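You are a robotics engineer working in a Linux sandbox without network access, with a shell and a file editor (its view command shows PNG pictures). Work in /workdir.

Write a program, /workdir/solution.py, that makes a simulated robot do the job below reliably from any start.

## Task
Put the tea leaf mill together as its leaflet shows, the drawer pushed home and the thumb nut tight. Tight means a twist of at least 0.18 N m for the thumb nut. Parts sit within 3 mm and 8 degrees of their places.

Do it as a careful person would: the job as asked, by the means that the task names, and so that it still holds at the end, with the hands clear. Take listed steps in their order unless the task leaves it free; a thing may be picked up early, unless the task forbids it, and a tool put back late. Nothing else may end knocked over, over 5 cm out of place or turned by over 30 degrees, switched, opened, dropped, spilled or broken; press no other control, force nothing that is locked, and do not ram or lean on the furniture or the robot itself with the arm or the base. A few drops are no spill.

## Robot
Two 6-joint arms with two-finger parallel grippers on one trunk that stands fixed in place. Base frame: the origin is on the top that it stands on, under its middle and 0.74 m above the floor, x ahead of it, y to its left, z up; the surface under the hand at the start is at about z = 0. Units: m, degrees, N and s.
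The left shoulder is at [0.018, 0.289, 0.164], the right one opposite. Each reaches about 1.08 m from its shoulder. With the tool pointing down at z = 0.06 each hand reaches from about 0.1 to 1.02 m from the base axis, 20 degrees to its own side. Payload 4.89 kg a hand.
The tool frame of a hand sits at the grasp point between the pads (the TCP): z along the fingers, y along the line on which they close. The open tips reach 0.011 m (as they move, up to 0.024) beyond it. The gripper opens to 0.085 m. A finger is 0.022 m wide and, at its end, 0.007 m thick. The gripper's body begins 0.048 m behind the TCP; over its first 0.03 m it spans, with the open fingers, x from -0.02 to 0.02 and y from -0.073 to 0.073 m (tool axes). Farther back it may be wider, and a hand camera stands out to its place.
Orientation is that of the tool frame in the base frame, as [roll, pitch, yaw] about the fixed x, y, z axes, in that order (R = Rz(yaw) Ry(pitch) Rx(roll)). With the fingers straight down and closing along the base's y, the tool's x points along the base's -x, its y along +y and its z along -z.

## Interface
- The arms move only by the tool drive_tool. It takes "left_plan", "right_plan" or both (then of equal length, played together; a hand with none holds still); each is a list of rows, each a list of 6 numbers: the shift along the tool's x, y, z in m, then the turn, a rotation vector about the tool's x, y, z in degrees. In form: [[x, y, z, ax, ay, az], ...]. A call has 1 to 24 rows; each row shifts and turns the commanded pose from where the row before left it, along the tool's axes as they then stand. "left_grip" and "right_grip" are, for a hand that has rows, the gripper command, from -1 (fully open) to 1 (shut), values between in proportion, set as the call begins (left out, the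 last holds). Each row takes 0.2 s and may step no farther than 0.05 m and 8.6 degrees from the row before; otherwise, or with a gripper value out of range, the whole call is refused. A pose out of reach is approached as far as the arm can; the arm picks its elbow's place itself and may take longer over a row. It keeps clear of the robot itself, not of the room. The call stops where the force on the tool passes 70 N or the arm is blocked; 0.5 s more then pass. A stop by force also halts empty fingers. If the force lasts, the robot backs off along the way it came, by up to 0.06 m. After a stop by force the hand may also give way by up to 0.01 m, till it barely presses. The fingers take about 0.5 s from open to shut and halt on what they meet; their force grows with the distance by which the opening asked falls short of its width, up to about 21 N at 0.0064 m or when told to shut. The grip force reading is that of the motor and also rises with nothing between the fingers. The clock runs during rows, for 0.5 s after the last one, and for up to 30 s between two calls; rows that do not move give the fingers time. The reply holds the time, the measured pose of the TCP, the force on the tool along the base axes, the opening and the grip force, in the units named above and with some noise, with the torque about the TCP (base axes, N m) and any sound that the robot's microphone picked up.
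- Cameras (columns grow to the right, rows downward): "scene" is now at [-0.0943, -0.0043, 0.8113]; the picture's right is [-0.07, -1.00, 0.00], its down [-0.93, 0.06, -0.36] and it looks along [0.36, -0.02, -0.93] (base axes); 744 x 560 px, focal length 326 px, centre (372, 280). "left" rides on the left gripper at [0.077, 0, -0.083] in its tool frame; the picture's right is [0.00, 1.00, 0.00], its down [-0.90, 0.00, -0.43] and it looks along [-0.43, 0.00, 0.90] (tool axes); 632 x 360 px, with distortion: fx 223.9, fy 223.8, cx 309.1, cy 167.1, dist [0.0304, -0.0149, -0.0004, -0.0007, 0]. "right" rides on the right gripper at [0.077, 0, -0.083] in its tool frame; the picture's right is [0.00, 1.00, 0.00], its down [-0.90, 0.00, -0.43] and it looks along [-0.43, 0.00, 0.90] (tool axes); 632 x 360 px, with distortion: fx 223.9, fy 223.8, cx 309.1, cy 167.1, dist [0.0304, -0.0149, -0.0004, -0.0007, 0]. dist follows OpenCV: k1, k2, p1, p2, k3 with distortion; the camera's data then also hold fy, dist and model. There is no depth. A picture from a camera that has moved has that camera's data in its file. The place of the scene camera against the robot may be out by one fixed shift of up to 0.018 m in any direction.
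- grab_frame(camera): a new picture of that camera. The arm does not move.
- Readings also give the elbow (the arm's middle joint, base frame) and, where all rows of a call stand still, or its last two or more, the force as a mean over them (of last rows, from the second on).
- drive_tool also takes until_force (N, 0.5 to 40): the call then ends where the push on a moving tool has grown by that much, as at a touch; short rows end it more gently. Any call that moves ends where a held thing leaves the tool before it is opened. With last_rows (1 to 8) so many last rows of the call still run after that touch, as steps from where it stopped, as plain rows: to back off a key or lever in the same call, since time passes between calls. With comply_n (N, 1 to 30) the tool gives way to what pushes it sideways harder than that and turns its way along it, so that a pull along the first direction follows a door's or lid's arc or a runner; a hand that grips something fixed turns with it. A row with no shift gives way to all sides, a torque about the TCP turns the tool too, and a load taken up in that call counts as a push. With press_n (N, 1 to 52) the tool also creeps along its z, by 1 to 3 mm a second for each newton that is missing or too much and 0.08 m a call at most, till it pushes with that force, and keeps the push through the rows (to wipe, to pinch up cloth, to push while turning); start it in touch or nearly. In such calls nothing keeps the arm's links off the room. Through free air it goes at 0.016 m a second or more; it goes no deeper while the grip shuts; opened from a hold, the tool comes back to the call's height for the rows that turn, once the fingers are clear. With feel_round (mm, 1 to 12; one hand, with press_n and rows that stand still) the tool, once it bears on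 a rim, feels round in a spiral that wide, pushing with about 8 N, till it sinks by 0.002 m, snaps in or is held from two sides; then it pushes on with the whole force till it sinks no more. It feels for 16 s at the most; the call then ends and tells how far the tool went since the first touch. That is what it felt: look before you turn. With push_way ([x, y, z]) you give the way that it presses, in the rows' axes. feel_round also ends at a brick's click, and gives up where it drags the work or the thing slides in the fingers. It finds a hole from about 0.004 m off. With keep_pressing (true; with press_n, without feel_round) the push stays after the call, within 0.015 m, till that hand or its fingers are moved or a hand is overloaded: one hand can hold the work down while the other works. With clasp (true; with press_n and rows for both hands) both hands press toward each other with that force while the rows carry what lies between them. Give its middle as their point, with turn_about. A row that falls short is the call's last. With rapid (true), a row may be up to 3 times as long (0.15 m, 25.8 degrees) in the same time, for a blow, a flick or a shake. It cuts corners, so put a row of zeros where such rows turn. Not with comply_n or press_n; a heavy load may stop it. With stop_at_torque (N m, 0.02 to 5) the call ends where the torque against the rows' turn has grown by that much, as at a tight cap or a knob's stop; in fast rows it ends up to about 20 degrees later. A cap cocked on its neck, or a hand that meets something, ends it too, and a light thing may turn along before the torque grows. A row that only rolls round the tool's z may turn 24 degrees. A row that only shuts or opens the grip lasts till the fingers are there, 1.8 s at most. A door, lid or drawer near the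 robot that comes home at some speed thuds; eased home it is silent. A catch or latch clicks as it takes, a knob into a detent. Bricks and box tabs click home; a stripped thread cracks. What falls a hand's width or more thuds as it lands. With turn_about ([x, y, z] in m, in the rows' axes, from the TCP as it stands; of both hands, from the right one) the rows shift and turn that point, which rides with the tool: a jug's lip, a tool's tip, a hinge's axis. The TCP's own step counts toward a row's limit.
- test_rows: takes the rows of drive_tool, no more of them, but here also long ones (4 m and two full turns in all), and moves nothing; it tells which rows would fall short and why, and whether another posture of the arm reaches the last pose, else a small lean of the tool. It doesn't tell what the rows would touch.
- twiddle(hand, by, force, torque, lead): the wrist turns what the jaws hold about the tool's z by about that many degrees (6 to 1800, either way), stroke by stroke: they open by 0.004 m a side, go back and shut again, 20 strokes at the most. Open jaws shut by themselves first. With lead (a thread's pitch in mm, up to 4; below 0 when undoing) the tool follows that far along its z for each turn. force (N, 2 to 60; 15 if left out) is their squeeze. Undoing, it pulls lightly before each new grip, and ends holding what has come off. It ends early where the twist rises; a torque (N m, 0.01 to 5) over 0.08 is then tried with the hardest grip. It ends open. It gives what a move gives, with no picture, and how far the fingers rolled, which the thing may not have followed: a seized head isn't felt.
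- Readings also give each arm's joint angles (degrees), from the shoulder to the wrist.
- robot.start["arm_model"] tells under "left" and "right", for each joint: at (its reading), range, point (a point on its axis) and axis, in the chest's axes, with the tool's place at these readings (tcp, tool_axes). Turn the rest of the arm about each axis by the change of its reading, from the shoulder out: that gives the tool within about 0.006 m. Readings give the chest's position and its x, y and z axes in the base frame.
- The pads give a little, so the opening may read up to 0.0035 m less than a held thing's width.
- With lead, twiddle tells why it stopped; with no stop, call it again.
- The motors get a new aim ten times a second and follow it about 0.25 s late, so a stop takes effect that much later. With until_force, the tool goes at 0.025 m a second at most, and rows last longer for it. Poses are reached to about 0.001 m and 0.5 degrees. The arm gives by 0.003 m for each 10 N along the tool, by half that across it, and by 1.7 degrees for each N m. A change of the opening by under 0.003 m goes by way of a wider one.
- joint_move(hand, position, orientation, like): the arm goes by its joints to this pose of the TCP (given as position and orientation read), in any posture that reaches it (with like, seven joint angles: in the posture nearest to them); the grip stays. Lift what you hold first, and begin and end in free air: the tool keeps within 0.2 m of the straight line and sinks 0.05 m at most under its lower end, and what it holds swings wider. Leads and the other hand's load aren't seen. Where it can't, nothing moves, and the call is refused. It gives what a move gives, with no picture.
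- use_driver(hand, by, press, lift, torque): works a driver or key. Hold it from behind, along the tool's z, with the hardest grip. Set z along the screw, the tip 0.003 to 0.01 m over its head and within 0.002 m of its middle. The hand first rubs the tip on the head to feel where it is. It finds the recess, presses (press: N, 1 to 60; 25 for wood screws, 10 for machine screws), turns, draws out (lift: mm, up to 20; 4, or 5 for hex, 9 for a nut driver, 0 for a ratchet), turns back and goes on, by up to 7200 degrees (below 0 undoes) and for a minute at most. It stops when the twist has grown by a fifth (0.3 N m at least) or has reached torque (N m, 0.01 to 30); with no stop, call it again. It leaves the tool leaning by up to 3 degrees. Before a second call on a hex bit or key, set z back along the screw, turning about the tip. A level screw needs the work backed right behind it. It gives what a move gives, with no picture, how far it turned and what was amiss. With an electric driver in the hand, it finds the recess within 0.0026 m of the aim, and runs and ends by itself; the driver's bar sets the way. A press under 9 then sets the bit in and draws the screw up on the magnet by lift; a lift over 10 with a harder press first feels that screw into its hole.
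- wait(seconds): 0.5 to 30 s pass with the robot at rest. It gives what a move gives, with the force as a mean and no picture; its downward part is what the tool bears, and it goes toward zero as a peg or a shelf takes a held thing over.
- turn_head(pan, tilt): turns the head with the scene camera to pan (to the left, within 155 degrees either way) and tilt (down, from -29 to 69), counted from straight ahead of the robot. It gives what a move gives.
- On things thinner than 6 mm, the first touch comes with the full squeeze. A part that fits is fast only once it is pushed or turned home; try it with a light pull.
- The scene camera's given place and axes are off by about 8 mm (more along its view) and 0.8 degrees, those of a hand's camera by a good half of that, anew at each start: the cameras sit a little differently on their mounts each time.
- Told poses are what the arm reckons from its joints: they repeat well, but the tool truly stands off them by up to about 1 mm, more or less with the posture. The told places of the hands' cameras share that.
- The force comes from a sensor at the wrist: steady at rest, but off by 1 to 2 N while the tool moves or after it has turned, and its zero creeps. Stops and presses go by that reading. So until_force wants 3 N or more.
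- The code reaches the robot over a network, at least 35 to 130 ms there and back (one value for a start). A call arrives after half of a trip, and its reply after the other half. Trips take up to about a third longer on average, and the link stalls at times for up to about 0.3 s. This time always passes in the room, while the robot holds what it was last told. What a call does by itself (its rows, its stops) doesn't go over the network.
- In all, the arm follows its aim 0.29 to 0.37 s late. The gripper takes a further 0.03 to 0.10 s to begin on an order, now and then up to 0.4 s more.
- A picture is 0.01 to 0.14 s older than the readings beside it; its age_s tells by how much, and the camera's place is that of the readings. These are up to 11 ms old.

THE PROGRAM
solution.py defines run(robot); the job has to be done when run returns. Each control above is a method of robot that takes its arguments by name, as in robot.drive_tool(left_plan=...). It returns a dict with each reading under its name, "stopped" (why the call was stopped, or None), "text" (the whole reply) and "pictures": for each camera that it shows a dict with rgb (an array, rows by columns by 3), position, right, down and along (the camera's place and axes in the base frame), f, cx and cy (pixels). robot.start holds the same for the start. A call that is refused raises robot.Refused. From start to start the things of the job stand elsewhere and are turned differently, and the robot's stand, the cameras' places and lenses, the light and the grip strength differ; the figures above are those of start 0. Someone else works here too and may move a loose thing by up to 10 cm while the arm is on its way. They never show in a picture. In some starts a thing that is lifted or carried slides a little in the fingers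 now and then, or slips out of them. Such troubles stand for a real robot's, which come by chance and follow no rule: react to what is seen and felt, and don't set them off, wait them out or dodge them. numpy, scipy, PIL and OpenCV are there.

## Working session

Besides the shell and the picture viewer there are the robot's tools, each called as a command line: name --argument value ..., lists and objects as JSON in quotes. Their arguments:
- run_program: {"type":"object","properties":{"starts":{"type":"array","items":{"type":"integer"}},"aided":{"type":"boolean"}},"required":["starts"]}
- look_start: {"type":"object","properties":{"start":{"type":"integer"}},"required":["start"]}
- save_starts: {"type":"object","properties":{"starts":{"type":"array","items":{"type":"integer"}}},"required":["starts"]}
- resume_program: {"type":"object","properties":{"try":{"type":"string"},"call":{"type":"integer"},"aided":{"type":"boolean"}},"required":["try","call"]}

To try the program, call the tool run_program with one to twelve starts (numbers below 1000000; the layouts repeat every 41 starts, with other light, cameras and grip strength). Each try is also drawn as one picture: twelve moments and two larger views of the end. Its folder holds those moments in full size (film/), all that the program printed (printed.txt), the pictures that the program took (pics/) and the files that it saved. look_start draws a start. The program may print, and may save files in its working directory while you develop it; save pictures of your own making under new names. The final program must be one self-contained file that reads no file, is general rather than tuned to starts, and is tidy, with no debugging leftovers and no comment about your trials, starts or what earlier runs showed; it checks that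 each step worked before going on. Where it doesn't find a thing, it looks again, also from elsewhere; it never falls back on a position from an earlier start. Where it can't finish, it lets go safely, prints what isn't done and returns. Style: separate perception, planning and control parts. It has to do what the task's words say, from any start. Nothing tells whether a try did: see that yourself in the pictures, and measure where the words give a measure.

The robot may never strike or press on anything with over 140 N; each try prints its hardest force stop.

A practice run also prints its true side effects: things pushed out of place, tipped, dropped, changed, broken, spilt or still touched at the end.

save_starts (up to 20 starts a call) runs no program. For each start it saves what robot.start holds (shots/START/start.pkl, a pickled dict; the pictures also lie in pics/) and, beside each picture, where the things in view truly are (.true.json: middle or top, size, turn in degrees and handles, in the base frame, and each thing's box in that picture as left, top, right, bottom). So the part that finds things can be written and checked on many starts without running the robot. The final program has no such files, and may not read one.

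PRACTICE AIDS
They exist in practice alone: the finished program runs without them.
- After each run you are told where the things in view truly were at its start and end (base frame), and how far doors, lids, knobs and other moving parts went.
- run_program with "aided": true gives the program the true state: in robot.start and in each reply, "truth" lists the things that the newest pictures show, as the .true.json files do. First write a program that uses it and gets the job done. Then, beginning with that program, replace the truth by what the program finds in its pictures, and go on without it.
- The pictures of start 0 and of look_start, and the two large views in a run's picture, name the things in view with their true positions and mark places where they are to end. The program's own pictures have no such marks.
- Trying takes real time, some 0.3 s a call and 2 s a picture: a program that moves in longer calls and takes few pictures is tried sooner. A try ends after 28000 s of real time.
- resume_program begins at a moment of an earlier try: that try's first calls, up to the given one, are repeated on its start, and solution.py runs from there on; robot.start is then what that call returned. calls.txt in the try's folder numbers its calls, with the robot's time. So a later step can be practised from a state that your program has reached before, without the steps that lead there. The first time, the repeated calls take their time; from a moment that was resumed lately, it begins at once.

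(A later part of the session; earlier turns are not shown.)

```bash
cd /workdir && sed -n 1,330p src/d_planning.py
```

```text
# =============================================================================
# Planning
#
# A hand's state is [x, y, z, yaw, tilt]: the TCP, and the tool turned from
# straight down. The camera is on the side opposite to the yaw, and a positive
# tilt lowers it. The yaw is not wrapped, so it tells how the wrist is wound.
# =============================================================================


SIDES = ("right", "left")  # the right hand first: the wall hems the left one in
OTHER = {"left": "right", "right": "left"}


def tool_axes(states):
    """The tool's axes, as columns, for an array of states."""
    ahead, side = heading(states[..., 3]), heading(states[..., 3] + 90)
    tilt = np.radians(states[..., 4:5])
    return np.stack([-ahead * np.cos(tilt) - UP * np.sin(tilt), side,
                     ahead * np.sin(tilt) - UP * np.cos(tilt)], axis=-1)


def tool_frame(state):
    return Frame(state[:3], tool_axes(np.asarray(state, float)))


def shifted(state, shift):
    return np.asarray(state, float) + np.r_[shift, 0.0, 0.0]


def between(a, b, step=0.012, turn=4.0):
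    """States on the straight way from a to b, both included."""
    count = max(np.linalg.norm(b[:3] - a[:3]) / step, np.linalg.norm(b[3:] - a[3:]) / turn)
    return np.linspace(a, b, int(np.ceil(count)) + 1)


def leaflet_distance(points):
    x, y, z = np.moveaxis(points, -1, 0)
    front = unit(np.array([-LEAFLET_TOP, LEAFLET_LEAN]))
    back = unit(np.array([LEAFLET_TOP, LEAFLET_DEPTH - LEAFLET_LEAN]))
    profile = np.max([front[0] * x + front[1] * z, back[0] * (x - LEAFLET_DEPTH) + back[1] * z,
                      z - LEAFLET_TOP], axis=0)
    beside = np.abs(y) - LEAFLET_HALF_WIDTH
    return np.hypot(np.maximum(profile, 0), np.maximum(beside, 0)) + np.minimum(np.maximum(profile, beside), 0)


def thing_distance(thing, points):
    """From points in a thing's frame to a simple hull of it."""
    if thing is LEAFLET:
        return leaflet_distance(points) - 0.007
    if thing is MILL:
        return np.min([box_distance(points, (-0.066, -0.066, 0), (0.066, 0.066, 0.012)),
                       box_distance(points, (-0.055, -0.055, 0), (0.055, 0.055, 0.078)),
                       segment_distance(points, UP * 0.08, UP * (SPINDLE_TIP - 0.004)) - 0.005], axis=0)
    if thing.round:
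        rim = np.hypot(points[..., 0], points[..., 1])
        return box_distance(np.stack([rim, points[..., 2]], axis=-1), (-1, 0), (thing.radius, thing.height))
    return box_distance(points, *thing.shape.bounds)


def hand_balls(opening):
    """Balls [x, y, z, radius] that cover the fingers, the gripper and its camera, in the tool frame."""
    tip, half = tip_reach(opening), opening / 2
    balls = [(0, 0, z, 0.041) for z in (-0.105, -0.14, -0.175, -0.21)]
    balls += [(-0.038, 0, -0.1, 0.022), (0.055, 0, -0.105, 0.02), (0.084, 0, -0.097, 0.028)]
    for s in (-1, 1):
        balls += [(x, s * (half + 0.0035), tip - z, 0.005) for x in (-0.007, 0.007) for z in (0.005, 0.014)]
        balls += [(0, s * (half + 0.006), tip - 0.028, 0.013), (0, s * (half + 0.008), tip - 0.048, 0.018),
                  (0, s * (0.04 + 0.18 * opening), -0.062, 0.02), (0, s * 0.02, -0.07, 0.022)]
    return np.array(balls)


def load_balls(load):
    """Balls that cover a held part, in the tool frame."""
    form, in_tool = load.form, load.in_tool
    low, high = form.shape.bounds
    if form.round:
        radius = min(form.radius, form.height / 2)
        ring = heading(np.arange(0, 360, 45)) * (form.radius - radius) + form.middle
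        return np.c_[in_tool(ring), np.full(len(ring), radius * 1.15)]
    radius = (high - low).min() / 2
    grid = itertools.product(*(np.linspace(a + radius, b - radius, int(np.ceil((b - a) / radius / 1.5 - 0.3)))
                               for a, b in zip(low, high)))
    centres = in_tool(list(grid))
    return np.c_[centres, np.full(len(centres), radius * 1.15)]


class Linkage:
    """One arm's links, in the elbow-up posture that it starts in."""

    def __init__(self, model, chest):
        self.base, shoulder, _, elbow, wrist, knuckle, _ = np.array(model["point"]) + chest
        tcp, pointing = np.array(model["tcp"]) + chest, np.array(model["tool_axes"])[2]
        inward = unit(shoulder - self.base)
        self.side = np.sign(self.base[1])
        self.upper_offset, self.fore_offset, self.tool_offset = (np.array([shoulder, elbow, knuckle]) - self.base) @ inward
        self.upper = np.linalg.norm(np.cross(elbow - shoulder, inward))
        self.fore = np.linalg.norm(wrist - elbow)
        self.tool = (tcp - knuckle) @ pointing
        self.link = np.linalg.norm(tcp - self.tool * pointing - knuckle)
        self.limits = np.delete(model["range"], 2, axis=0)

    def solve(self, states):
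        """The joints' slack (degrees; below 0 out of reach) and the links, as (end, end, radius) by name."""
        axes = tool_axes(states)
        pointing = axes[..., 2]
        corner = states[:, :3] - self.tool * pointing
        out = corner - self.base
        span = np.maximum(np.hypot(out[:, 0], out[:, 1]), 1e-6)
        swing = azimuth(out) + self.side * np.degrees(np.arcsin(np.minimum(self.tool_offset / span, 1)))
        ahead, inward = heading(swing), heading(swing - 90 * self.side)
        link = unit(np.cross(inward, pointing)) * self.side
        knuckle = corner - self.link * link
        reach, rise = np.sum((knuckle - self.base) * ahead, axis=1), knuckle[:, 2] - self.base[2]
        far = np.hypot(reach, rise)
        bend = np.arccos(np.clip((far**2 - self.upper**2 - self.fore**2) / (2 * self.upper * self.fore), -1, 1))
        lean = np.arctan2(reach, rise) - np.arctan2(self.fore * np.sin(bend), self.upper + self.fore * np.cos(bend))
        nod = lean + bend + np.arctan2(link[:, 2], np.sum(link * ahead, axis=1))
        splay = np.degrees(np.arccos(np.clip(np.sum(inward * pointing, axis=1), -1, 1)))
        roll = np.degrees(np.arctan2(np.sum(link * axes[..., 1], axis=1), np.sum(link * -axes[..., 0], axis=1)))
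        roll = states[:, 3] - swing + wrap(-roll - states[:, 3] + swing)
        joints = np.c_[-self.side * swing, np.degrees(np.c_[lean, bend, nod]), splay, self.side * roll]
        slack = np.minimum(joints - self.limits[:, 0], self.limits[:, 1] - joints).min(axis=1)
        slack = np.min([slack, np.degrees(bend) - 8, 58 - np.abs(splay - 90),
                        (span - self.tool_offset - 0.025) * 1000], axis=0)
        shoulder = self.base + self.upper_offset * inward
        elbow = shoulder + self.upper * (ahead * np.sin(lean)[:, None] + UP * np.cos(lean)[:, None])
        step = (self.upper_offset - self.fore_offset) * inward
        wrist = knuckle - (self.tool_offset - self.fore_offset) * inward
        base = np.broadcast_to(self.base, shoulder.shape)
        links = {"base": (base * (1, 1, 0), base + 0.02 * UP, 0.063),
                 "shoulder": (base + 0.038 * inward, shoulder + 0.02 * inward, 0.06),
                 "upper arm": (shoulder, elbow, 0.051),
                 "bulge": (elbow + 0.17 * (shoulder - elbow), elbow + 0.15 * (shoulder - elbow), 0.075),
                 "elbow": (elbow + 0.01 * inward, elbow - step + 0.012 * inward, 0.057),
                 "forearm": (elbow - step, wrist, 0.04),
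                 "wrist": (wrist - 0.02 * inward, knuckle, 0.041),
                 "knuckle": (knuckle - 0.01 * link, corner + 0.01 * link, 0.041),
                 "hand": (corner - 0.02 * pointing, corner + 0.13 * pointing, 0.041)}
        return slack, links

    def swing(self, state):
        """The azimuth of the arm's plane, which is the yaw with the wrist at its middle."""
        out = state[:3] - self.tool * tool_axes(state)[:, 2] - self.base
        lead = np.degrees(np.arcsin(min(self.tool_offset / max(np.hypot(*out[:2]), 1e-6), 1)))
        return azimuth(out) + self.side * lead

    def unwound(self, state):
        """The same pose, with the yaw at which the wrist is within half a turn of its middle."""
        state = np.array(state, float)
        swing = self.swing(state)
        state[3] = swing + wrap(state[3] - swing)
        return state


MAST = [(np.array(a), np.array(b), radius) for a, b, radius in (
    ((0.0, 0, 0.0), (0.0, 0, 0.035), 0.056),
    ((0.035, 0, 0.08), (-0.1, 0, 0.085), 0.037),
    ((-0.01, 0, 0.1), (-0.13, 0, 0.8), 0.018),
    ((-0.11, -0.05, 0.84), (-0.11, 0.05, 0.84), 0.08))]


def arm_capsules(linkage, state):
    """An arm with its hand, as (end, end, radius)."""
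    hand = tool_frame(state)
    return [(a[0], b[0], radius) for a, b, radius in linkage.solve(state[None])[1].values()] + [
        (*hand([(0, -0.04, -0.05), (0, 0.04, -0.05)]), 0.04),
        (*hand([(0, -0.04, -0.01), (0, 0.04, -0.01)]), 0.025),
        (*hand([(0, 0, -0.1), (0.084, 0, -0.097)]), 0.03)]


class Space:
    """The room for one hand's moves, with the other arm standing still.

    Gaps are what is left beyond the margins, so any gap of 0 or more will do.
    """

    HAND_MARGIN, LINK_MARGIN = 0.035, 0.04  # from the arms, as the robot itself keeps them
    ROOM_MARGIN = 0.012
    CRUISE_MARGIN, CLOSE_MARGIN = 0.02, 0.003

    def __init__(self, world, linkage, opening, load=None, other_arm=()):
        self.world, self.linkage, self.other_arm = world, linkage, other_arm
        self.balls = hand_balls(opening)
        self.bare = len(self.balls)
        if load is not None:
            self.balls = np.vstack([self.balls, load_balls(load)])

    def gaps(self, states, close=False, touching=()):
        """The least gap at each state; close work may go low, and among the things it is touching."""
        return self.all_gaps(states, close, touching).min(axis=1)

    def all_gaps(self, states, close=False, touching=()):
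        """A row for each state, a column for each obstacle."""
        states = np.atleast_2d(states)
        slack, links = self.linkage.solve(states)
        hand = states[:, None, :3] + np.einsum("nij,bj->nbi", tool_axes(states), self.balls[:, :3])
        points, radii = [hand], [self.balls[:, 3]]
        for name, count in (("hand", 2), ("knuckle", 4), ("wrist", 4), ("forearm", 10),
                            ("elbow", 4), ("bulge", 1), ("upper arm", 10), ("shoulder", 4)):
            a, b, radius = links[name]
            points.append(np.linspace(a, b, count, axis=1))
            radii.append(np.full(count, radius))
        points, radii = np.concatenate(points, axis=1), np.concatenate(radii)
        held, outer = len(self.balls), len(self.balls) + 6
        apart = np.full(len(radii), self.LINK_MARGIN)
        apart[:held], apart[self.bare:held] = self.HAND_MARGIN, self.CLOSE_MARGIN
        apart += self.world.caution

        def least(distances, margins):
            return (distances - (radii + margins)[:distances.shape[1]]).min(axis=1)

        gaps = [(slack - 3) / 300, least(self.world.wall - points[..., 1], self.ROOM_MARGIN)]
        gaps.append(least(capsule_distances(points, MAST).min(axis=2), self.ROOM_MARGIN + self.world.caution))
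        if self.other_arm:
            gaps.append(least(capsule_distances(points, self.other_arm).min(axis=2), apart))
        for name, count in (("base", outer), ("shoulder", outer), ("upper arm", outer), ("bulge", held),
                            ("forearm", self.bare)):
            a, b, radius = links[name]
            gaps.append(least(segment_distance(points[:, :count], a[:, None], b[:, None]) - radius, apart))
        gaps.append(least(hand[:, :7, 2], 0.008) if close else least(hand[..., 2], self.world.floor))
        gaps.append((points[..., 2] - radii)[:, held + 2:].min(axis=1) - HOPPER.height - self.ROOM_MARGIN)
        for thing, place in self.world.everything().items():
            if thing.part not in touching:
                reach = points if thing in (MILL, LEAFLET) else hand
                gaps.append(least(thing_distance(thing, place.local(reach)),
                                  self.CLOSE_MARGIN if close else self.CRUISE_MARGIN))
        return np.transpose(gaps)

    def way_out(self, start):
        """The corners of a way up out of the work, as far as there is room, and then off whatever it is too near to."""
        rise = between(start, raised(start, PERCH))
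        gaps = self.gaps(rise, close=True, touching=(MILL, *STEPS))
        top = rise[np.minimum.accumulate(gaps) >= min(gaps[0], 0) - 0.001][-1]
        steps = 0.025 * unit(np.array(list(itertools.product((0, -1, 1), repeat=3))))
        aside = np.array([shifted(top, step) for step in steps])
        scores = np.minimum(self.gaps(aside, close=True), 0.005)
        scores[0] += 0.007
        return [top, aside[scores.argmax()]]

    def route(self, start, goal):
        """The corners of a clear way from start to goal, or None. Only by its ends is it as near to things as they are."""
        ends = np.array([start, goal])
        end_gaps = self.all_gaps(ends)

        def free(states):
            away = np.linalg.norm((states[:, None] - ends)[..., :2], axis=2)
            bars = (end_gaps + 0.25 * np.maximum(away - 0.06, 0)[..., None]).min(axis=1)
            return (self.all_gaps(states) >= np.minimum(bars, 0) - 0.001).all(axis=1)

        def clear(a, b):
            return free(between(a, b)).all()

        if self.gaps(goal, close=True, touching=(MILL, *STEPS))[0] < -0.004:
            return None
        if clear(start, goal):
            return [goal]
        stops = np.vstack([ends, *(some[free(some)][:50] for some in self._stops(start, goal))])
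        apart = stops[:, None] - stops
        costs = (np.linalg.norm(apart[..., :3], axis=2) + np.linalg.norm(apart[..., 3:], axis=2) / 400) ** 1.5 + 0.03
        passed = set()
        for _ in range(150):
            before = dijkstra(costs, indices=1, return_predecessors=True)[1]
            path = [0]
            while before[path[-1]] >= 0:
                path.append(before[path[-1]])
            for leg in set(zip(path, path[1:])) - passed:
                if clear(*stops[list(leg)]):
                    passed.add(leg)
                else:
                    costs[leg] = costs[leg[::-1]] = np.inf
            if passed.issuperset(zip(path, path[1:])):
                return self._shorten(stops[path], clear) if len(path) > 1 else None
        return None

    def _stops(self, start, goal):
        """Some lots of states that a way might go by."""
        random = np.random.default_rng(self.world.setbacks)
        yield np.array([start, *self.world.trails[self.linkage][-12:]])
        yield np.array([np.r_[end[:2], max(end[2], z), end[3], tilt]
                        for end in (start, goal) for z in (0, 0.25, 0.32) for tilt in (end[4], 0)])
        for end in (start, goal):
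            yield end + random.normal(0, (0.07, 0.07, 0.05, 25, 12), (150, 5))
        low, high = sorted((start[3], goal[3]))
        for reach in (0.3, 0.6):
            yield random.uniform((0.15, -reach, 0.22, low - 25, 0), (0.2 + reach, reach, 0.2 + reach / 2, high + 25, 0), (150, 5))

    @staticmethod
    def _shorten(way, clear):
        corners, at = [], 0
        while at < len(way) - 1:
            at = next((k for k in range(len(way) - 1, at + 1, -1) if clear(way[at], way[k])), at + 1)
            corners.append(way[at])
        return corners


CAMERA_IN_TOOL = np.array([0.077, 0.0, -0.083])
CLEAR_SIGHT = 19.0  # the angle from the tool's z at which the camera looks past the fingers, with room all round
ALL_YAWS = np.arange(0, 360, 15.0)
STROKE = 150.0  # how far to either side of its middle the wrist turns the nut
PERCH = 0.225  # the height of the TCP from which it looks before it goes down
STIR = 0.008  # the radius of the circles in which the mill is slid as it is turned


def viewing_state(target, yaw, slant, distance):
    """The camera looks at the target in the yaw's direction, slanting from straight down; backward if below 0."""
    camera = target - distance * tool_frame([0, 0, 0, yaw, slant]).R[:, 2]
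    tilt = slant - CLEAR_SIGHT
    return np.r_[camera - tool_frame([0, 0, 0, yaw, tilt])(CAMERA_IN_TOOL), yaw, tilt]


def holding_state(hold, place, yaw, tilt):
    """The state that puts the pads on the hold. Tilted pads meet it near their lowest corner."""
    across, _, pointing = tool_frame([0, 0, 0, yaw, tilt]).R.T
    tip = place(hold.point) - 0.0066 * np.clip(tilt / 30, -1, 1) * across * (1, 1, 0) + 0.011 * abs(across[2]) * UP
    return np.r_[tip - tip_reach(hold.width) * pointing, yaw, tilt]


def pinching(form, place, pinch, turn, yaw, tilt):
    """The state that pinches a fallen part, and the load, which is to be set down turned toward upright by so much."""
    after = tipped(form.part, form.axis, form.angle - np.sign(form.angle) * turn)
    own = place * form.inner
    goal = own * after.inner.inverse()
    across, _, pointing = tool_frame([0, 0, 0, yaw, tilt]).R.T
    tip = own(pinch.point) + 0.008 * pointing
    for table, gap in ((place, 0.002), (goal, -0.001)):
        up = table.R[:, 2]
        tip += up * max(gap + 0.011 * abs(across @ up) - table.local(tip)[2], 0)
    state = np.r_[tip - tip_reach(pinch.width) * pointing, yaw, tilt]
```

```bash
cd /workdir && sed -n 330,665p src/d_planning.py
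```

```text
    state = np.r_[tip - tip_reach(pinch.width) * pointing, yaw, tilt]
    return state, Load(after, pinch, tool_frame(state).inverse() * goal, for_fitting=False)


def placing_state(load, goal, yaw=None):
    """The state that stands a held part at the goal. A round part gets the yaw, another the winding nearest to it."""
    up = load.in_tool.R[:, 2]
    tilt = np.degrees(np.arctan2(-up[0], -up[2]))
    if not load.form.round:
        needed = goal.yaw - (tool_frame([0, 0, 0, 0, tilt]) * load.in_tool).yaw
        yaw = needed if yaw is None else yaw + wrap(needed - yaw)
    return np.r_[goal.p - tool_frame([0, 0, 0, yaw, tilt])(load.in_tool.p), yaw, tilt]


def at_depth(state, mill, y):
    """The state shifted along the drawer's way, till the TCP has this y in the mill's frame."""
    return shifted(state, mill.R[:, 1] * (y - mill.local(state[:3])[1]))


def drawer_states(load, mill, yaw=None, play=0.001):
    """The held drawer before its slot, this far over the slot's floor, and then as far in as the fingers allow."""
    out = placing_state(load, mill * Frame((0, -0.105, DRAWER.seat[2] + play)), yaw)
    return out, at_depth(out, mill, -0.08)


def pushing_states(mill, yaw, tilt):
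    """Shut fingers behind the knob of the half open drawer, and then on the knob with the drawer home."""
    across, _, pointing = tool_frame([0, 0, 0, yaw, tilt]).R.T
    corner = tip_reach(0) * pointing + 0.011 * across * np.sign(across @ mill.R[:, 1])
    return [np.r_[mill((0, y, 0.029)) - corner, yaw, tilt] for y in (KNOB_HOME - 0.053, KNOB_HOME)]


def stirring(start, goal):
    """States that drag the mill along in small circles: while it slides, a light twist is enough to turn it."""
    turn = goal[3] - start[3]
    way = np.linspace(start, goal, 8 * max(int(np.ceil(abs(turn) / 8)), 2) + 1)
    way[1:-1, :3] += STIR * heading(np.copysign(45, turn) * np.arange(1, len(way) - 1))
    return way[1:]


def carried(state, before, after):
    """The state that keeps to a thing as it goes from one place to another."""
    return np.r_[after(before.local(state[:3])), state[3] + wrap(after.yaw - before.yaw), state[4]]


def backed_off(state, distance):
    return shifted(state, -distance * tool_axes(state)[:, 2])


def raised(state, height):
    return np.r_[state[:2], max(state[2], height), state[3:]]


def from_above(way, height=PERCH):
    """The way, led in to from a perch straight over its first state."""
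    return [*np.linspace(raised(way[0], height), way[0], 4)[:-1], *way]


def gape(hold):
    """The opening with which the fingers go round a hold."""
    return min(hold.width + 0.024, FULL_OPENING)


def slack_grip(hold):
    """The opening with which they let go of it."""
    return min(hold.width + 0.016, FULL_OPENING)


@dataclass
class Choice:
    """A way for one hand (states, the first of them reached through free air), and a rest for the other."""

    side: str
    way: np.ndarray
    rest: np.ndarray
    score: float


@dataclass
class Grasp:
    """How a part is to be taken up, and how it will then sit in the hand."""

    choice: Choice
    load: Load


class Planner:
    """Chooses among ways for the hands."""

    ENOUGH = 0.015  # a gap beyond this is no better
    ELBOW_ROOM = 0.035  # round a thing on the table

    def __init__(self, world, arms):
        self.world = world
        self.arms = arms  # by side: they tell their present state and opening
        self.linkages = {side: arm.linkage for side, arm in arms.items()}

    def imagining(self, thing, place):
        """A planner for the world with a thing elsewhere."""
        world = replace(self.world, places=Places(self.world.places), last_seen=dict(self.world.last_seen))
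        world.put(thing, place)
        return Planner(world, self.arms)

    def space(self, side, opening, load=None, rest=None):
        other = OTHER[side]
        rest = self.arms[other].state if rest is None else rest
        return Space(self.world, self.linkages[side], opening, load, arm_capsules(self.linkages[other], rest))

    def rests(self, side):
        """States in which an idle arm may wait, swung to all sides."""
        linkage = self.linkages[side]
        options = []
        for swing in linkage.side * np.array([0, 15, 30, 45, 65, 90, 125, -30, -60]):
            foot = linkage.base * (1, 1, 0) + linkage.tool_offset * heading(swing - 90 * linkage.side)
            options.append([[*(foot + reach * heading(swing) + z * UP), swing, 0] for reach, z in
                            ((0.62, 0.45), (0.48, 0.5), (0.34, 0.45), (0.34, 0.62), (0.26, 0.7))])
        options = np.array(options)
        clear = Space(self.world, linkage, FULL_OPENING).gaps(options.reshape(-1, 5)).reshape(len(options), -1) >= 0
        clear &= (options[..., 0] > -0.25) & (options[..., 0] < 0.72) & (options[..., 1] > -0.8)
        return np.array([states[fine.argmax()] for states, fine in zip(options, clear) if fine.any()])

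    def home(self, side, other_states):
        """The first of a hand's rests that leaves room for the other arm in all of these states."""
        rests = self.rests(side)
        gaps = np.min([self.space(side, FULL_OPENING, None, state).gaps(rests) for state in other_states], axis=0)
        return first(rest for rest, gap in zip(rests, gaps) if gap >= 0.01)

    def moves(self, choice):
        """The legs (side, corners) that bring the idle hand to its rest and the other to the chosen way, or None."""
        side, other = choice.side, OTHER[choice.side]
        go, rest = (side, choice.way[0]), (other, choice.rest)
        passing = between(self.arms[other].state, choice.rest, 0.08, 20)
        homes = [(side, self.home(side, states)) for states in ([choice.rest], passing)]
        homes += [(side, state) for state in self.rests(side)[3:6]]
        for plan in ([rest, go], *([home, rest, go] for home in homes if home[1] is not None)):
            states, legs = {hand: arm.state for hand, arm in self.arms.items()}, []
            for hand, goal in plan:
                if np.abs((goal - states[hand]) * (300, 300, 300, 1, 1)).max() > 1.5 or goal is go[1]:
                    space = self.space(hand, self.arms[hand].opening, self.world.loads.get(hand), states[OTHER[hand]])
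                    legs.append((hand, space.route(states[hand], goal)))
                    states[hand] = goal
                    if not legs[-1][1]:
                        break
            else:
                return legs
        return None

    def choose(self, side, ways, opening, load=None, close=True, touching=(), costs=0.0):
        """The clearest of the ways, less its cost, or None where none is clear."""
        linkage, other = self.linkages[side], OTHER[side]
        ways = np.array(ways, float)
        for way in ways:
            way[:, 3] += linkage.unwound(way[0])[3] - way[0, 3]
        costs = costs + 1e-5 * np.abs(ways[:, 0, 3] - self.arms[side].state[3])

        def gaps(space):
            return space.gaps(ways.reshape(-1, 5), close, touching).reshape(len(ways), -1).min(axis=1)

        alone = gaps(Space(self.world, linkage, opening, load))
        ways, alone, costs = ways[alone >= 0], alone[alone >= 0], costs[alone >= 0]
        hope = np.max(np.minimum(alone, self.ENOUGH) - costs, initial=-np.inf)
        best, tries, idle = None, 4, self.arms[other].state
        rests = [idle] * bool(idle[2] > 0.4 or other in self.world.loads) + list(self.rests(other))
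        for count, rest in enumerate(rests if len(ways) else ()):
            bother = 0.005 + 0.0005 * count if count else 0.0
            bar = best.score if best else -np.inf
            if hope - bother <= bar or not tries:
                break
            space = self.space(side, opening, load, rest)
            together = gaps(space)
            scores = np.where(together >= 0, np.minimum(alone, np.minimum(together + 0.008, self.ENOUGH)) - costs, -np.inf)
            if scores.max() - bother > bar:
                way, home = ways[scores.argmax()], self.home(side, [rest])
                if home is not None and space.route(home, way[0]):
                    best = Choice(side, way, rest, scores.max() - bother)
                else:
                    tries -= 1
        return best

    def viewing(self, side, target, bearing, slant, distance, close=False):
        """A way to where the camera looks at the target, as near to this bearing and slant as may be."""
        changes = list(itertools.product(np.arange(-180, 180, 20), (0, 12), (0, 0.06, 0.14), (0, 180)))
        states = [viewing_state(target, bearing + turn + about, (slant - steeper) * (-1 if about else 1), distance + back)
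                  for turn, steeper, back, about in changes]
        ways = [from_above([state]) if close else [state] for state in states]
        costs = np.abs(changes) @ (4e-4, 6e-4, 0.1, 1e-5)
        return self.choose(side, ways, self.arms[side].opening, self.world.loads.get(side), close, costs=costs)

    def approach(self, side, options):
        """The grasp for the clearest of these pairs of a state and a load, or None."""
        ways = [from_above([backed_off(grip, back) for back in (0.07, 0.045, 0.02, 0)], height)
                for height in (PERCH, 0.14) for grip, _ in options]
        load = options[0][1]
        choice = self.choose(side, ways, gape(load.hold), touching=(load.part,), costs=np.repeat((0, 0.01), len(options)))
        return choice and Grasp(choice, min(options, key=lambda option: abs(wrap(option[0][3] - choice.way[-1][3])))[1])

    def grasps(self, side, part, for_fitting):
        """Clear grasps of a part where it stands, the best liked first."""
        place = self.world.places[part]
        for hold in part.holds if for_fitting else part.spare_holds:
            for tilt, yaws in itertools.product(hold.tilts, [[place.yaw + yaw] for yaw in hold.yaws] or [ALL_YAWS]):
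                grips = [holding_state(hold, place, yaw, tilt) for yaw in yaws]
                yield self.approach(side, [(grip, Load(part, hold, tool_frame(grip).inverse() * place, for_fitting))
                                           for grip in grips])

    def pinches(self, side, form, to_turn):
        """Clear grasps of a fallen part: from the side that is to come up, or else only to fetch it as it lies."""
        place = self.world.places[form]
        places = [Frame.upright(*place.p, yaw) for yaw in ALL_YAWS] if form.round else [place]
        for pinch in form.part.pinches:
            jaw = form.inner.R[:, pinch.axis]
            if not to_turn and abs(jaw[2]) < 0.4:
                ways = itertools.product([0], ANY_TILT, azimuth(jaw) + np.array([90, -90]))
            elif pinch.axis == form.axis:
                top = azimuth(np.sign(form.angle) * np.cross(jaw, UP))
                ways = [(turn, tilt, top + 180 * (tilt > 0)) for turn in ((90, 75) if abs(form.angle) < 135 else (100, 90))
                        for high in (35, 43, 27) for tilt in (high - turn, high) if high - turn > -70]
            else:
                continue
            for turn, tilt, yaw in ways:
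                yield self.approach(side, [pinching(form, lies, pinch, turn, lies.yaw + yaw, tilt) for lies in places])

    def fitting(self, side, load):
        """The way that brings a held part to its seat."""
        part, seat = load.part, self.world.seat(load.part)
        if part is DRAWER:
            out, inside = drawer_states(load, self.world.places[MILL])
            ways = [from_above([out, inside, *pushing_states(self.world.places[MILL], *out[3:])])]
        elif part is NUT:
            middle = self.linkages[side].swing(placing_state(load, seat, 0))
            ways = [from_above([placing_state(load, seat, middle + roll) for roll in np.linspace(STROKE, -STROKE, 11)])]
        else:
            states = [placing_state(load, seat, yaw) for yaw in (ALL_YAWS if part.round else [None])]
            ways = [from_above([state], state[2] + SPINDLE_TIP + 0.03 - part.seat[2]) for state in states]
        return self.choose(side, ways, slack_grip(load.hold), load, touching=(MILL, part, *self.world.fitted))

    def pushing(self):
        """A way that pushes the drawer home."""
        mill = self.world.places[MILL]
        ways = [from_above(pushing_states(mill, mill.yaw + yaw, tilt)) for yaw, tilt in ((90, 0), (-90, -32), (-90, -42))]
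        return first(self.choose(side, ways, 0.0, touching=(MILL, *self.world.fitted)) for side in SIDES)

    def direct(self, form):
        """A grasp from which a standing part can be fitted, or a fallen one turned; None if there is none."""
        if form is form.part:
            return first(grasp for side in SIDES for grasp in self.grasps(side, form, True)
                         if grasp and self.fitting(side, grasp.load))
        return first(grasp for side in SIDES for grasp in self.pinches(side, form, True)
                     if grasp and any(self.setting_down(side, grasp.load, spot) for spot in self.free_spots(grasp.load.form)))

    def at_seat(self, part):
        """A grasp of the part in its seat; None if there is no room at the mill to fit it, wherever it comes from."""
        loads = [Load(part, hold, tool_frame(holding_state(hold, Frame(), yaw, tilt)).inverse())
                 for hold in part.holds for tilt in hold.tilts for yaw in hold.yaws or (0,)]
        return first(Grasp(choice, load) for side in SIDES for load in loads for choice in [self.fitting(side, load)] if choice)

    def free_spots(self, form):
        """Places on the table with room round them, those near the part and the middle first."""
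        spots = np.array(list(itertools.product(np.arange(0.16, 0.5, 0.035), np.arange(-0.35, 0.36, 0.035), [0.01])))
        room = [thing_distance(thing, place.local(spots)) for thing, place in self.world.places.items()
                if thing.part is not form.part]
        room += [np.linalg.norm((spots - linkage.base)[:, :2], axis=1) - 0.22 for linkage in self.linkages.values()]
        spots = spots[np.min(room, axis=0) > form.radius + self.ELBOW_ROOM] * (1, 1, 0)
        last = self.world.last_seen[form.part]
        far = np.linalg.norm(spots - last.p, axis=1) + 0.7 * np.linalg.norm(spots - (0.3, 0, 0), axis=1)
        return [Frame.upright(*point, last.yaw + turn) * Frame(-form.middle * (1, 1, 0))
                for point in spots[np.argsort(far)][:25]
                for turn in ((0,) if form.round else (0, 45, -45, 90, -90, 135, -135, 180))]

    def setting_down(self, side, load, spot):
        ways = [from_above([placing_state(load, spot, yaw)]) for yaw in (ALL_YAWS if load.form.round else [None])]
        return self.choose(side, ways, slack_grip(load.hold), load, touching=(load.part,))

    def handy(self, form, spot):
        """Whether the work could go on with the part at this spot, with room to spare."""
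        grasp = self.imagining(form.settled, spot).direct(form.settled)
        return grasp is not None and grasp.choice.score > 0.004

    def parking(self, side, load):
        """A way to set a held part down, if possible where it is handy."""
        options = ((spot, self.setting_down(side, load, spot)) for spot in self.free_spots(load.form))
        anywhere = None
        for spot, choice in options:
            if choice and self.handy(load.form, spot):
                return choice
            anywhere = anywhere or choice
        return anywhere

    def relay(self, form):
        """A grasp that takes a part from an awkward place to a handy one, or None."""
        options = self.grasps if form is form.part else self.pinches
        grasps = [grasp for side in SIDES for grasp in itertools.islice(filter(None, options(side, form, False)), 3)]
        grasps.sort(key=lambda grasp: (grasp.choice.side != SIDES[0]) * 0.01 - min(grasp.choice.score, 0.008))
        for spot in self.free_spots(form) if grasps else ():
            grasp = first(grasp for grasp in grasps if self.setting_down(grasp.choice.side, grasp.load, spot))
            if grasp and self.handy(form, spot):
                return grasp
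        return None

    def clearing(self, thing):
        """A grasp that takes a part away from beside a thing that is hemmed in, or None."""
        places = self.world.places
        gaps = {other: thing_distance(thing, places[thing].local(place(other.shape.vertices))).min()
                for other, place in places.items() if other.part in {*STEPS} - {thing.part, *self.world.tumbled}}
        return first(self.relay(other) for other in sorted(gaps, key=gaps.get) if gaps[other] < self.ELBOW_ROOM)

    def mill_move(self, parts):
        """The way that turns the mill by its square shank, and shifts it if need be, till these parts can be fitted."""
        mill, hold = self.world.places[MILL], MILL.holds[0]
        shifts = [np.zeros(3), *(heading(np.arange(0, 360, 45)) * 0.035)]
        moves = sorted(itertools.product((0, 25, -25, 50, -50, 80, -80, 110, -110, 145, -145, 180, -180), shifts),
                       key=lambda move: abs(move[0]) + 2000 * np.linalg.norm(move[1]))
        for turn, shift in moves[1:]:
            steps = np.linspace(0, 1, 3 + abs(turn) // 12)
            places = [Frame.upright(*(mill.p + shift * k), mill.yaw + turn * k) for k in steps]
            there = self.imagining(MILL, places[-1])
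            if not self._mill_passes(places) or not all(map(there.at_seat, parts)):
                continue
            ways = []
            for yaw in hold.yaws:
                grips = [holding_state(hold, place, mill.yaw + yaw + turn * k, 0) for place, k in zip(places, steps)]
                ways.append([raised(grips[0], PERCH), *grips, raised(grips[-1], PERCH)])
            choice = first(self.choose(side, ways, gape(hold), touching=(MILL, *self.world.fitted)) for side in SIDES)
            if choice:
                return choice
        return None

    def _mill_passes(self, places):
        corners = np.array(square(0.066, 0.012))
        outline = np.concatenate([np.linspace(a, b, 12) for a, b in zip(corners, np.roll(corners, 1, axis=0))])
        points = np.array([place(outline) for place in places])
        gaps = [thing_distance(thing, place.local(points)) for thing, place in self.world.places.items()
                if thing is not MILL]
        feet = [(linkage.base * (1, 1, 0), linkage.base, 0.075) for linkage in self.linkages.values()]
        gaps = np.min([*gaps, capsule_distances(points, MAST + feet).min(axis=2)], axis=(0, 2))
        return gaps.min() >= min(STIR + 0.008, gaps[0] - 0.001)
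```

```bash
cd /workdir && cat dev/x_log.py dev/data.py dev/lg.py dev/t_att.py dev/ends.py; ls runs/040_start60 | head -100; grep -n "Setback" runs/040_start60/log.txt | head -30
```

```text
# ---- development logging ----
import pickle as _pk, time as _tm, traceback as _tb, builtins as _bi, os as _os
_BY={p.name:p for p in STEPS}; _BY['leaflet']=LEAFLET; _BY['leaf mill base']=MILL
_LOG=open('log.txt','w'); _S=dict(T={},n=0,job=None,t0=_tm.time())
def _log(*a): _bi.print(*a,file=_LOG,flush=True)
def print(*a): _bi.print('[%.0f]'%_S['job'].link.readings['t'],*[str(x)[:150] for x in a]); _log('PRINT',*a); 'short' in str(a) and _log('     TEXT',_S.get('text'),[_S['job'].link.readings[s+'_joint angles'] for s in SIDES])
def _true(th):
    c=np.array(th['centre']); n=th['name']; F=Frame.upright(c[0],c[1],th['foot_top_z'][0],th['yaw'])
    if n=='leaflet': return Frame.upright(c[0],c[1],0,th['yaw']+90)*Frame((-0.0965,0,0))
    return F*Frame({'powder drawer':(0,0.0105,0),'mill crank':(-0.0365,0,0)}.get(n,(0,0,0)))
def _tw(F): return np.r_[F.p*1000,Rotation.from_matrix(F.R).as_rotvec(degrees=True)].round(1).tolist()
def _plain(F): return (F.p,F.R)
_STATES=open('states.pkl','wb')
def _key(t): return t.name if t is t.part else (t.name,t.axis,t.angle)
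def _thing(k): return _BY[k] if isinstance(k,str) else tipped(_BY[k[0]],*k[1:])
def _nm(t): return t.name.split()[-1]+('' if t is t.part else '(%s%d)'%('XYZ'[t.axis],t.angle))
def _state(job):
    w=job.world; P=lambda d:{_key(t):_plain(p) for t,p in d.items()}
    return dict(places=P(w.places),last_seen=P(w.last_seen),fitted=[t.name for t in w.fitted],table=w.table,wall=w.wall,front_known=w.front_known,known=dict(_S['T']),
        mounts={s:m and _plain(m) for s,m in job.eyes.mounts.items()},tumbled=[t.name for t in w.tumbled],nut_tight=w.nut_tight,
        loads={s:dict(part=_key(l.form),width=l.hold.width,point=l.hold.point,axis=getattr(l.hold,'axis',None),taken=_plain(l.taken),looked=l.looked and _plain(l.looked),slip=_plain(l.slip),for_fitting=l.for_fitting) for s,l in w.loads.items()})
def _restore(job,R):
    w=job.world; w.table,w.wall,w.front_known=R['table'],R['wall'],R['front_known']; w.fitted=tuple(_BY[n] for n in R['fitted'])
    w.places.update({_thing(n):Frame(*p) for n,p in R['places'].items()}); w.last_seen.update({_BY[n]:Frame(*p) for n,p in R['last_seen'].items()})
    w.tumbled={_BY[n] for n in R.get('tumbled',())}; w.nut_tight=R.get('nut_tight',False)
    for s in SIDES: job.eyes.cameras[s]=Frame(*R['cameras'][s]); job.eyes.mounts[s]=R['mounts'][s] and Frame(*R['mounts'][s])
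    for s,l in R['loads'].items():
        t=_thing(l['part']); pt=l.get('point') or t.part.holds[0].point
        w.loads[s]=Load(t,Hold(pt,l['width'],()) if l.get('axis') is None else Pinch(l['axis'],pt,l['width']),Frame(*l['taken']),for_fitting=l.get('for_fitting',True),looked=l.get('looked') and Frame(*l['looked']),slip=Frame(*l['slip']) if 'slip' in l else Frame())
class _Robot:
    def __init__(s,r):
        s._r=r; s.start=r.start; s.Refused=r.Refused; s.calls=_S.get('calls0',0); R=_S.get('resume')
        if R:
            s.start={**r.start,'arm_model':R['arm_model'],'chest position':R['chest'],'pictures':dict.fromkeys(SIDES,dict(position=(0,0,0),right=(1,0,0),down=(0,1,0),along=(0,0,1)))}
            _S['T']={**R['known'],**_S['T']}
    def __getattr__(s,name):
        def f(**k):
            if name=='test_rows':
                r=s._r.test_rows(**k); s.calls+=1; _S['text']=r['text']; return r
            job=_S['job']; _pk.dump((s.calls,_state(job)),_STATES); _STATES.flush()
            r=getattr(s._r,name)(**k); s.calls+=1
            if 'right_position' in r and name!='test_rows': _S['text']=' | '.join(l for l in r['text'].split('\n') if not l.startswith(('left_','right_','chest','head','t:','truth')))[:700]
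            for th in r.get('truth') or []: _S['T'][th['name']]=th
            if name=='grab_frame':
                _S['n']+=1; w=job.world; side=k['camera']; m=job.eyes.mounts[side]; ld=w.loads.get(side)
                _pk.dump(dict(side=side,pic=dict(r['pictures'][side]),last={a:b for a,b in job.link.readings.items() if a not in('pictures','truth')},truth=r.get('truth'),known=dict(_S['T']),mount=m and _plain(m),camera=_plain(job.eyes.cameras[side]),
                    tumbled=[t.name for t in w.tumbled],last_seen={t.name:_plain(p) for t,p in w.last_seen.items()},places={_key(t):_plain(p) for t,p in w.places.items()},fitted=[t.name for t in w.fitted],table=w.table,
                    load=ld and (_key(ld.form),_plain(ld.in_tool),ld.hold.width,ld.taken and _plain(ld.taken),ld.looked and _plain(ld.looked)),step=_S.get('step')),open('v%03d.pkl'%_S['n'],'wb'))
                _log('  #%d picture v%03d %s'%(s.calls,_S['n'],side))
            elif 'right_position' in r:
                side=k.get('hand') or ('left' if 'left_plan' in k else 'right'); job.link.readings=r; a=job.hands.arms[side]
                _log('  #%d t%.1f %s %s %d rows %s'%(s.calls,r['t'],name,side[0],len(k.get(side+'_plan',())),{x:(y if not isinstance(y,float) else round(y,2)) for x,y in k.items() if not x.endswith('plan') and x not in('push_way','hand')} or ''),
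                     (a.state*[1e3,1e3,1e3,1,1]).round(1).tolist(),'F',r[side+'_force'],'M',r[side+'_moment'],'o',r[side+'_opening'],(r['stopped'] or '')[:200],
                     {x:y for x,y in r.items() if not x.startswith(('left','right','chest','head')) and x not in('t','text','stopped','truth','pictures')} or '')
                if name=='twiddle' or 'feel_round' in k: _log('     TEXT',' | '.join(l for l in r['text'].split('\n') if not l.startswith(('left','right','chest','head')))[:600])
            return r
        return f
def _trace(cls,name):
    f=getattr(cls,name)
    def g(self,*a,**k):
        t=_tm.process_time(); _S['step']=name
        _log('>>',name,*[x.name if isinstance(x,Thing) else _nm(x.form) if isinstance(x,Load) else '%s %s score %.3f'%(x.side,(x.way[-1]*[1e3,1e3,1e3,1,1]).round(0).tolist(),x.score) if isinstance(x,Choice) else x if isinstance(x,str) else '' for x in a])
        return f(self,*a,**k)
    setattr(cls,name,g)
for _c,_ns in ((Job,'take park turn_mill put_on tighten slide_in push_home check take_again'),(Eyes,'survey seek calibrate find_front inspect seating')):
    for _n in _ns.split():
        if hasattr(_c,_n): _trace(_c,_n)
_take_in=take_in
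def take_in(world,view,*a,**k):
    shown=_take_in(world,view,*a,**k); out=[]
    if _S.get('quiet'): return shown
    for t,b in shown.items():
        th=_S['T'].get(t.name); e=''
        f=world.form(t) or t
        if th and (th['tilt']>3 or f is not t): e=' e%s TRUE tilt %d yaw %d z%.0f'%(((b.place(f.middle)-th['centre'])*1000).round(1).tolist(),th['tilt'],th['yaw'],1000*th['centre'][2])+' y%.0f'%b.place.yaw
        elif th: e=' e%s'%((b.place.p-_true(th).p)[:2]*1000).round(1).tolist()+('' if t.round else ' y%.1f'%wrap(b.place.yaw-th['yaw']))+(' TILT%d'%th['tilt'] if th['tilt']>3 else '')
        else: e=' @%s'%(b.place.p[:2]*1000).round(0).tolist()+('' if t.round else ' y%.0f'%b.place.yaw)
        out.append('%s c%.2f s%.2f v%.1f%s'%(_nm(f),b.colour,b.support,b.share,e))
    _log('     shown:',' | '.join(out),'; missing',[t.name.split()[-1] for t in SEARCH_ORDER if world.loose(t) and not world.form(t)]); return shown
_follow=follow_load
def follow_load(view,load,*a):
    first=load.looked is None; b=_follow(view,load,*a); th=_S['T'].get(load.part.name); P=view.hand*load.in_tool
    _log('     load:','FIRST' if first else '','s%.2f'%b.support,'slip',np.array(_tw(load.pads.inverse()*load.slip*load.pads))[[0,2,4]].tolist(),th and 'true-used %s tilt %s/%.0f'%(((np.array(th['centre'])-P(load.form.middle))*1000).round(1).tolist(),th['tilt'],P.lean)); return b
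_seat=seat_check
def seat_check(view,world,part):
    r=_seat(view,world,part); th=_S['T'].get(part.name); m=_S['T'].get(MILL.name)
    _log('     seat:',part.name,'out %.1f'%(1000*r),th and m and 'true %s tilt %s'%(_tw((_true(m)*Frame(part.seat)).inverse()*_true(th)),th['tilt'])); return r
_att=attitude
def attitude(world,part,views):
    r=_att(world,part,views); th=_S['T'].get(part.name)
    _log('     ATTITUDE',r and (_nm(r[0]),_tw(r[1])),th and 'true %s tilt %s yaw %s'%(th['centre'],th['tilt'],th['yaw'])); return r
_front=front_of
def front_of(signs):
    r=_front(signs); _log('     front',r,[' '.join('%d:%.1f/%.2f'%(k,*x) for k,x in enumerate(s) if x[0]) for s in signs]); return r
_cal=calibrate
def calibrate(world,views):
    _S['quiet']=True; r=_cal(world,views); _S['quiet']=False; _log('     MOUNT',r and _tw(r))
    for v in views: take_in(world,v)
    return r
_leaf=find_leaflet
def find_leaflet(views):
    r=_leaf(views); th=_S['T'].get('leaflet'); _log('     LEAFLET',r and _tw(r),r and th and _tw(_true(th).inverse()*r),'wall',_S['job'].world.wall,_S['job'].world.table.round(3).tolist()); return r
_init=Job.__init__
def _job_init(self,robot):
    _S['job']=self; _init(self,robot)
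    if 'resume' in _S: _restore(self,_S['resume'])
    _pk.dump(dict(arm_model=robot.start['arm_model'],chest=robot.start['chest position'],cameras={s:_plain(c) for s,c in self.eyes.cameras.items()}),_STATES)
Job.__init__=_job_init
_run=run
def run(robot):
    for th in robot.start.get('truth') or []: _S['T'][th['name']]=th
    r=_Robot(robot)
    try: _run(r)
    except Exception: _bi.print(_tb.format_exc()[-1500:]); _log(_tb.format_exc())
    print('end; calls %d pictures %d real %.0f s cpu %.0f s'%(r.calls,_S['n'],_tm.time()-_S['t0'],_tm.process_time()))
Job.SETBACKS=8
from truth import *
from mont import mont
import glob,os
_m=load('/workdir/shots/0/start.pkl'); LINK={h:Linkage(_m['arm_model'][h],np.array(_m['chest position'])) for h in SIDES}
class _L: pass
_l=_L(); _l.readings=_m; NOMINAL=Frame(CAMERA_IN_TOOL,(Arm(_l,'right',LINK['right']).frame.inverse()*camera_frame(_m['pictures']['right'])).R)
def view_of(f,offset=None):
    d=load(f); side=d.get('side','right'); l=_L(); l.readings=d['last']; arms={h:Arm(l,h,LINK[h]) for h in SIDES}
    caps=[*MAST,*arm_capsules(LINK[side],arms[side].state)[:6],*arm_capsules(LINK[OTHER[side]],arms[OTHER[side]].state)]
    v=View(d['pic'],arms[side].frame,arms[side].opening,Frame(*d['camera']) if 'camera' in d else NOMINAL,caps,offset); v.side=side; v.name=f[5:-4]
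    T={**d.get('known',{}),**{t['name']:t for t in d['truth'] or []}}
    v.truth={BYNAME[n]:true_place(t) for n,t in T.items()}; v.raw={BYNAME[n]:t for n,t in T.items()}; v.inview=[BYNAME[t['name']] for t in d['truth'] or []]
    return v
RUNS=sorted(glob.glob('runs/014_*'),key=lambda p:int(p.split('start')[1]))
def bgr(v,g=0.7): return (255*(v.rgb[...,::-1]/255.)**g).astype(np.uint8).copy()
def crop(v,shape,place,others=(),size=300,pad=12,dots=True,tag=''):
    P,N=outline(v,Body(shape,place),[Body(shape,place),*others],2.0); uv=v.project(place(P)); all_=v.project(place(shape.vertices))
    c=(all_.min(0)+all_.max(0))/2; r=(all_.max(0)-all_.min(0)).max()/2+pad; k=size/(2*r)
    A=np.array([[k,0,size/2-k*c[0]],[0,k,size/2-k*c[1]]]); im=cv2.warpAffine(bgr(v),A,(size,size),flags=cv2.INTER_CUBIC)
    if len(P) and dots:
        o,s=edges_near(v,uv,N,1.5)
        for p,oo,ss in zip(uv@A[:,:2].T+A[:,2],o,s): cv2.circle(im,tuple(int(round(x)) for x in p),1,(0,255,0) if ss>2.5 and abs(oo)<.9 else (0,0,255),-1)
    cv2.putText(im,tag,(3,12),0,0.4,(0,255,255),1)
    return im
def tw(F): return np.r_[F.p*1000,Rotation.from_matrix(F.R).as_rotvec(degrees=True)]
def thing_of(n): return BYNAME[n] if isinstance(n,str) else tipped(BYNAME[n[0]],*n[1:])
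def logged(f):
    """view + world as the program had them"""
    d=load(f); m=d['mount'] and Frame(*d['mount']); v=view_of(f,m)
    W=World(); W.table=d['table']; W.fitted=tuple(BYNAME[n] for n in d['fitted'])
    for n,p in d['places'].items(): W.put(thing_of(n),Frame(*p))
    W.tumbled={BYNAME[n] for n in d.get('tumbled',())}
    for n,p in d.get('last_seen',{}).items(): W.last_seen.setdefault(BYNAME[n],Frame(*p))
    v.step=d['step']; v.load=None
    if d['load']:
        part=thing_of(d['load'][0]); v.load=W.loads[v.side]=Load(part,Hold((0,0,0),d['load'][2],()),Frame(*d['load'][1]))
    return v,W

def recal(run,side='right'):
    fs=[f for f in sorted(glob.glob(run+'/v*.pkl')) if load(f)['step']=='calibrate' and load(f)['side']==side][:4]
    vs=[logged(f) for f in fs]
    return calibrate(vs[-1][1],[v for v,_ in vs])
import sys,re
# lg.py run from_t to_t [width]: compact log
f,a,b=sys.argv[1],float(sys.argv[2]),float(sys.argv[3]); w=int(sys.argv[4]) if len(sys.argv)>4 else 200; t=0
keep=sys.argv[5].split(',') if len(sys.argv)>5 else None
for l in open('runs/%s/log.txt'%f):
    m=re.match(r'  #\d+ t([\d.]+)',l)
    if m: t=float(m.group(1))
    if a<=t<=b:
        l=re.sub(r' M \[[^]]*\]','',l.rstrip()).replace('drive_tool ','').replace('right_','').replace('left_','').replace(', ',' ').replace(' ; missing []','').replace("'","").replace('the commanded pose is now the measured one','')
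        if keep and 'shown:' in l: l='     shown: '+' | '.join(x for x in l[12:].split(' | ') if x.split()[0:1] and x.split()[0] in keep)+(' ;'+l.split(';')[-1] if 'missing' in l else '')
        l=re.sub(r'seen-vs-used \[[^]]*\] ','',l); l=re.sub(r'stopped in row (\d+) \(\w+ hand\): ',r'STOP\1 ',l).replace('the force on the tool changed by as much as was asked','force').replace('until_force','uf')
        if 'picture' in l: print(l.split()[2],end=' '); continue
        print(l.strip()[:w])
"""attitude offline on the logged inspections"""
from data import *
import sys,re,time,sol
def nm(t): return t.name.split()[-1]+('' if t is t.part else '(%s%d)'%('XYZ'[t.axis],t.angle))
_fit=sol.fit_edges; LOG=[]
def fit(views,bodies,*a,**k):
    r=_fit(views,bodies,*a,**k)
    if len(views)>1: LOG.append((bodies[0].shape,bodies[0].slack[3],r[0][0]))
    return r
sol.fit_edges=fit
for run in sys.argv[1:]:
    cur=None; seen=set()
    for l in open(run+'/log.txt'):
        if l.startswith('>> inspect'): part=BYNAME[l[11:].strip()]; cur=[]
        m=re.search(r'picture (v\d+)',l)
        if m and cur is not None: cur.append(m.group(1))
        if l.startswith('>> ') and 'inspect' not in l and 'calibrate' not in l: cur=None
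        if 'ATTITUDE' in l and cur:
            key=l[l.index('true'):]
            if os.environ.get("ONCE") and key in seen and 'None' not in l or len(os.environ.get('ONLY',''))and os.environ['ONLY'] not in part.name: continue
            seen.add(key)
            vs=[logged(f'{run}/{c}.pkl') for c in cur[-6:][1::2]]; W=vs[-1][1]; LOG.clear(); t0=time.time()
            r=attitude(W,part,[v for v,_ in vs]); th=vs[-1][0].raw[part]
            best={}
            for sh,loose,b in LOG:
                k=nm([f for f in part.forms if f.shape is sh][0])+'~'*bool(loose)
                if k not in best or b.merit>best[k].merit: best[k]=b
            print(run[5:],cur[-1],'true',th['tilt'],th['yaw'],'->',r and (nm(r[0]),((r[1](r[0].middle)-th['centre'])*1000).round(1).tolist(),round(r[1].yaw)),'%.0fs'%(time.time()-t0),' '.join('%s +%d-%d=%d'%(k,b.support*b.points,(1-b.support)*b.points,b.merit) for k,b in sorted(best.items(),key=lambda x:-x[1].merit)[:4]),flush=True)
            if r and os.environ.get('GRASP') and th['tilt']>5:
                W.put(*r); l_=type('L',(),{})(); l_.readings=load(f'{run}/{cur[-1]}.pkl')['last']; W.wall=0.55
                P=Planner(W,{h:Arm(l_,h,LINK[h]) for h in SIDES}); g=P.direct(r[0]) or P.relay(r[0]); print('      grasp',g and (g.choice.side,nm(g.load.form),g.load.hold,g.choice.way[-1][3:]))
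from data import *
import sys,re
for r in sys.argv[1:]:
    fs=sorted(glob.glob(r+'/v*.pkl')); K=load(fs[-1])['known']; L=open(r+'/log.txt').read()
    m=true_place(K[MILL.name]); out=[]
    for p in STEPS:
        s=re.findall(r'seat: %s out (\S+) true (\[.*?\]) tilt (\d+)'%p.name,L)
        t=eval(s[-1][1]) if s else None
        out.append('%s %s'%(p.name.split()[-1],t and '%.1f/%.1f'%(np.hypot(*t[:2]),t[2])+('' if p.round else '/y%.0f'%t[5])))
    c=K[CRANK.name]; e=m.local(c['centre'])*1000
    tw_=re.findall(r'twiddle.*?M (\[.*?\]).*\n     TEXT (.*)',L)
    print(r[5:],' '.join(out),'| crank end',e.round(1),'y%.0f'%wrap(c['yaw']-m.yaw),'tilt',c['tilt'],'|',len(tw_),'torque asked' in tw_[-1][1] if tw_ else None)
calls.txt
film
film.png
log.txt
pics
printed.txt
solution.py
states.pkl
v001.pkl
v002.pkl
v003.pkl
v004.pkl
v005.pkl
v006.pkl
v007.pkl
v008.pkl
v009.pkl
v010.pkl
v011.pkl
v012.pkl
v013.pkl
v014.pkl
v015.pkl
v016.pkl
v017.pkl
v018.pkl
v019.pkl
v020.pkl
v021.pkl
v022.pkl
v023.pkl
v024.pkl
v025.pkl
v026.pkl
v027.pkl
v028.pkl
v029.pkl
v030.pkl
v031.pkl
v032.pkl
v033.pkl
v034.pkl
v035.pkl
v036.pkl
v037.pkl
v038.pkl
v039.pkl
v040.pkl
v041.pkl
v042.pkl
v043.pkl
v044.pkl
v045.pkl
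v046.pkl
v047.pkl
v048.pkl
v049.pkl
v050.pkl
v051.pkl
v052.pkl
v053.pkl
v054.pkl
v055.pkl
v056.pkl
v057.pkl
v058.pkl
v059.pkl
v060.pkl
v061.pkl
v062.pkl
v063.pkl
v064.pkl
v065.pkl
v066.pkl
v067.pkl
v068.pkl
v069.pkl
v070.pkl
v071.pkl
v072.pkl
v073.pkl
v074.pkl
v075.pkl
47:PRINT Setback: the leaf mill base has moved
293:PRINT Setback: the mill crank has slipped out of the fingers
314:PRINT Setback: the mill crank has moved
323:PRINT Setback: the mill crank has moved
339:PRINT Setback: the mill crank has moved
348:PRINT Setback: the mill crank has moved
364:PRINT Setback: the mill crank has moved
373:PRINT Setback: the mill crank has moved
389:PRINT Setback: the mill crank has moved
```

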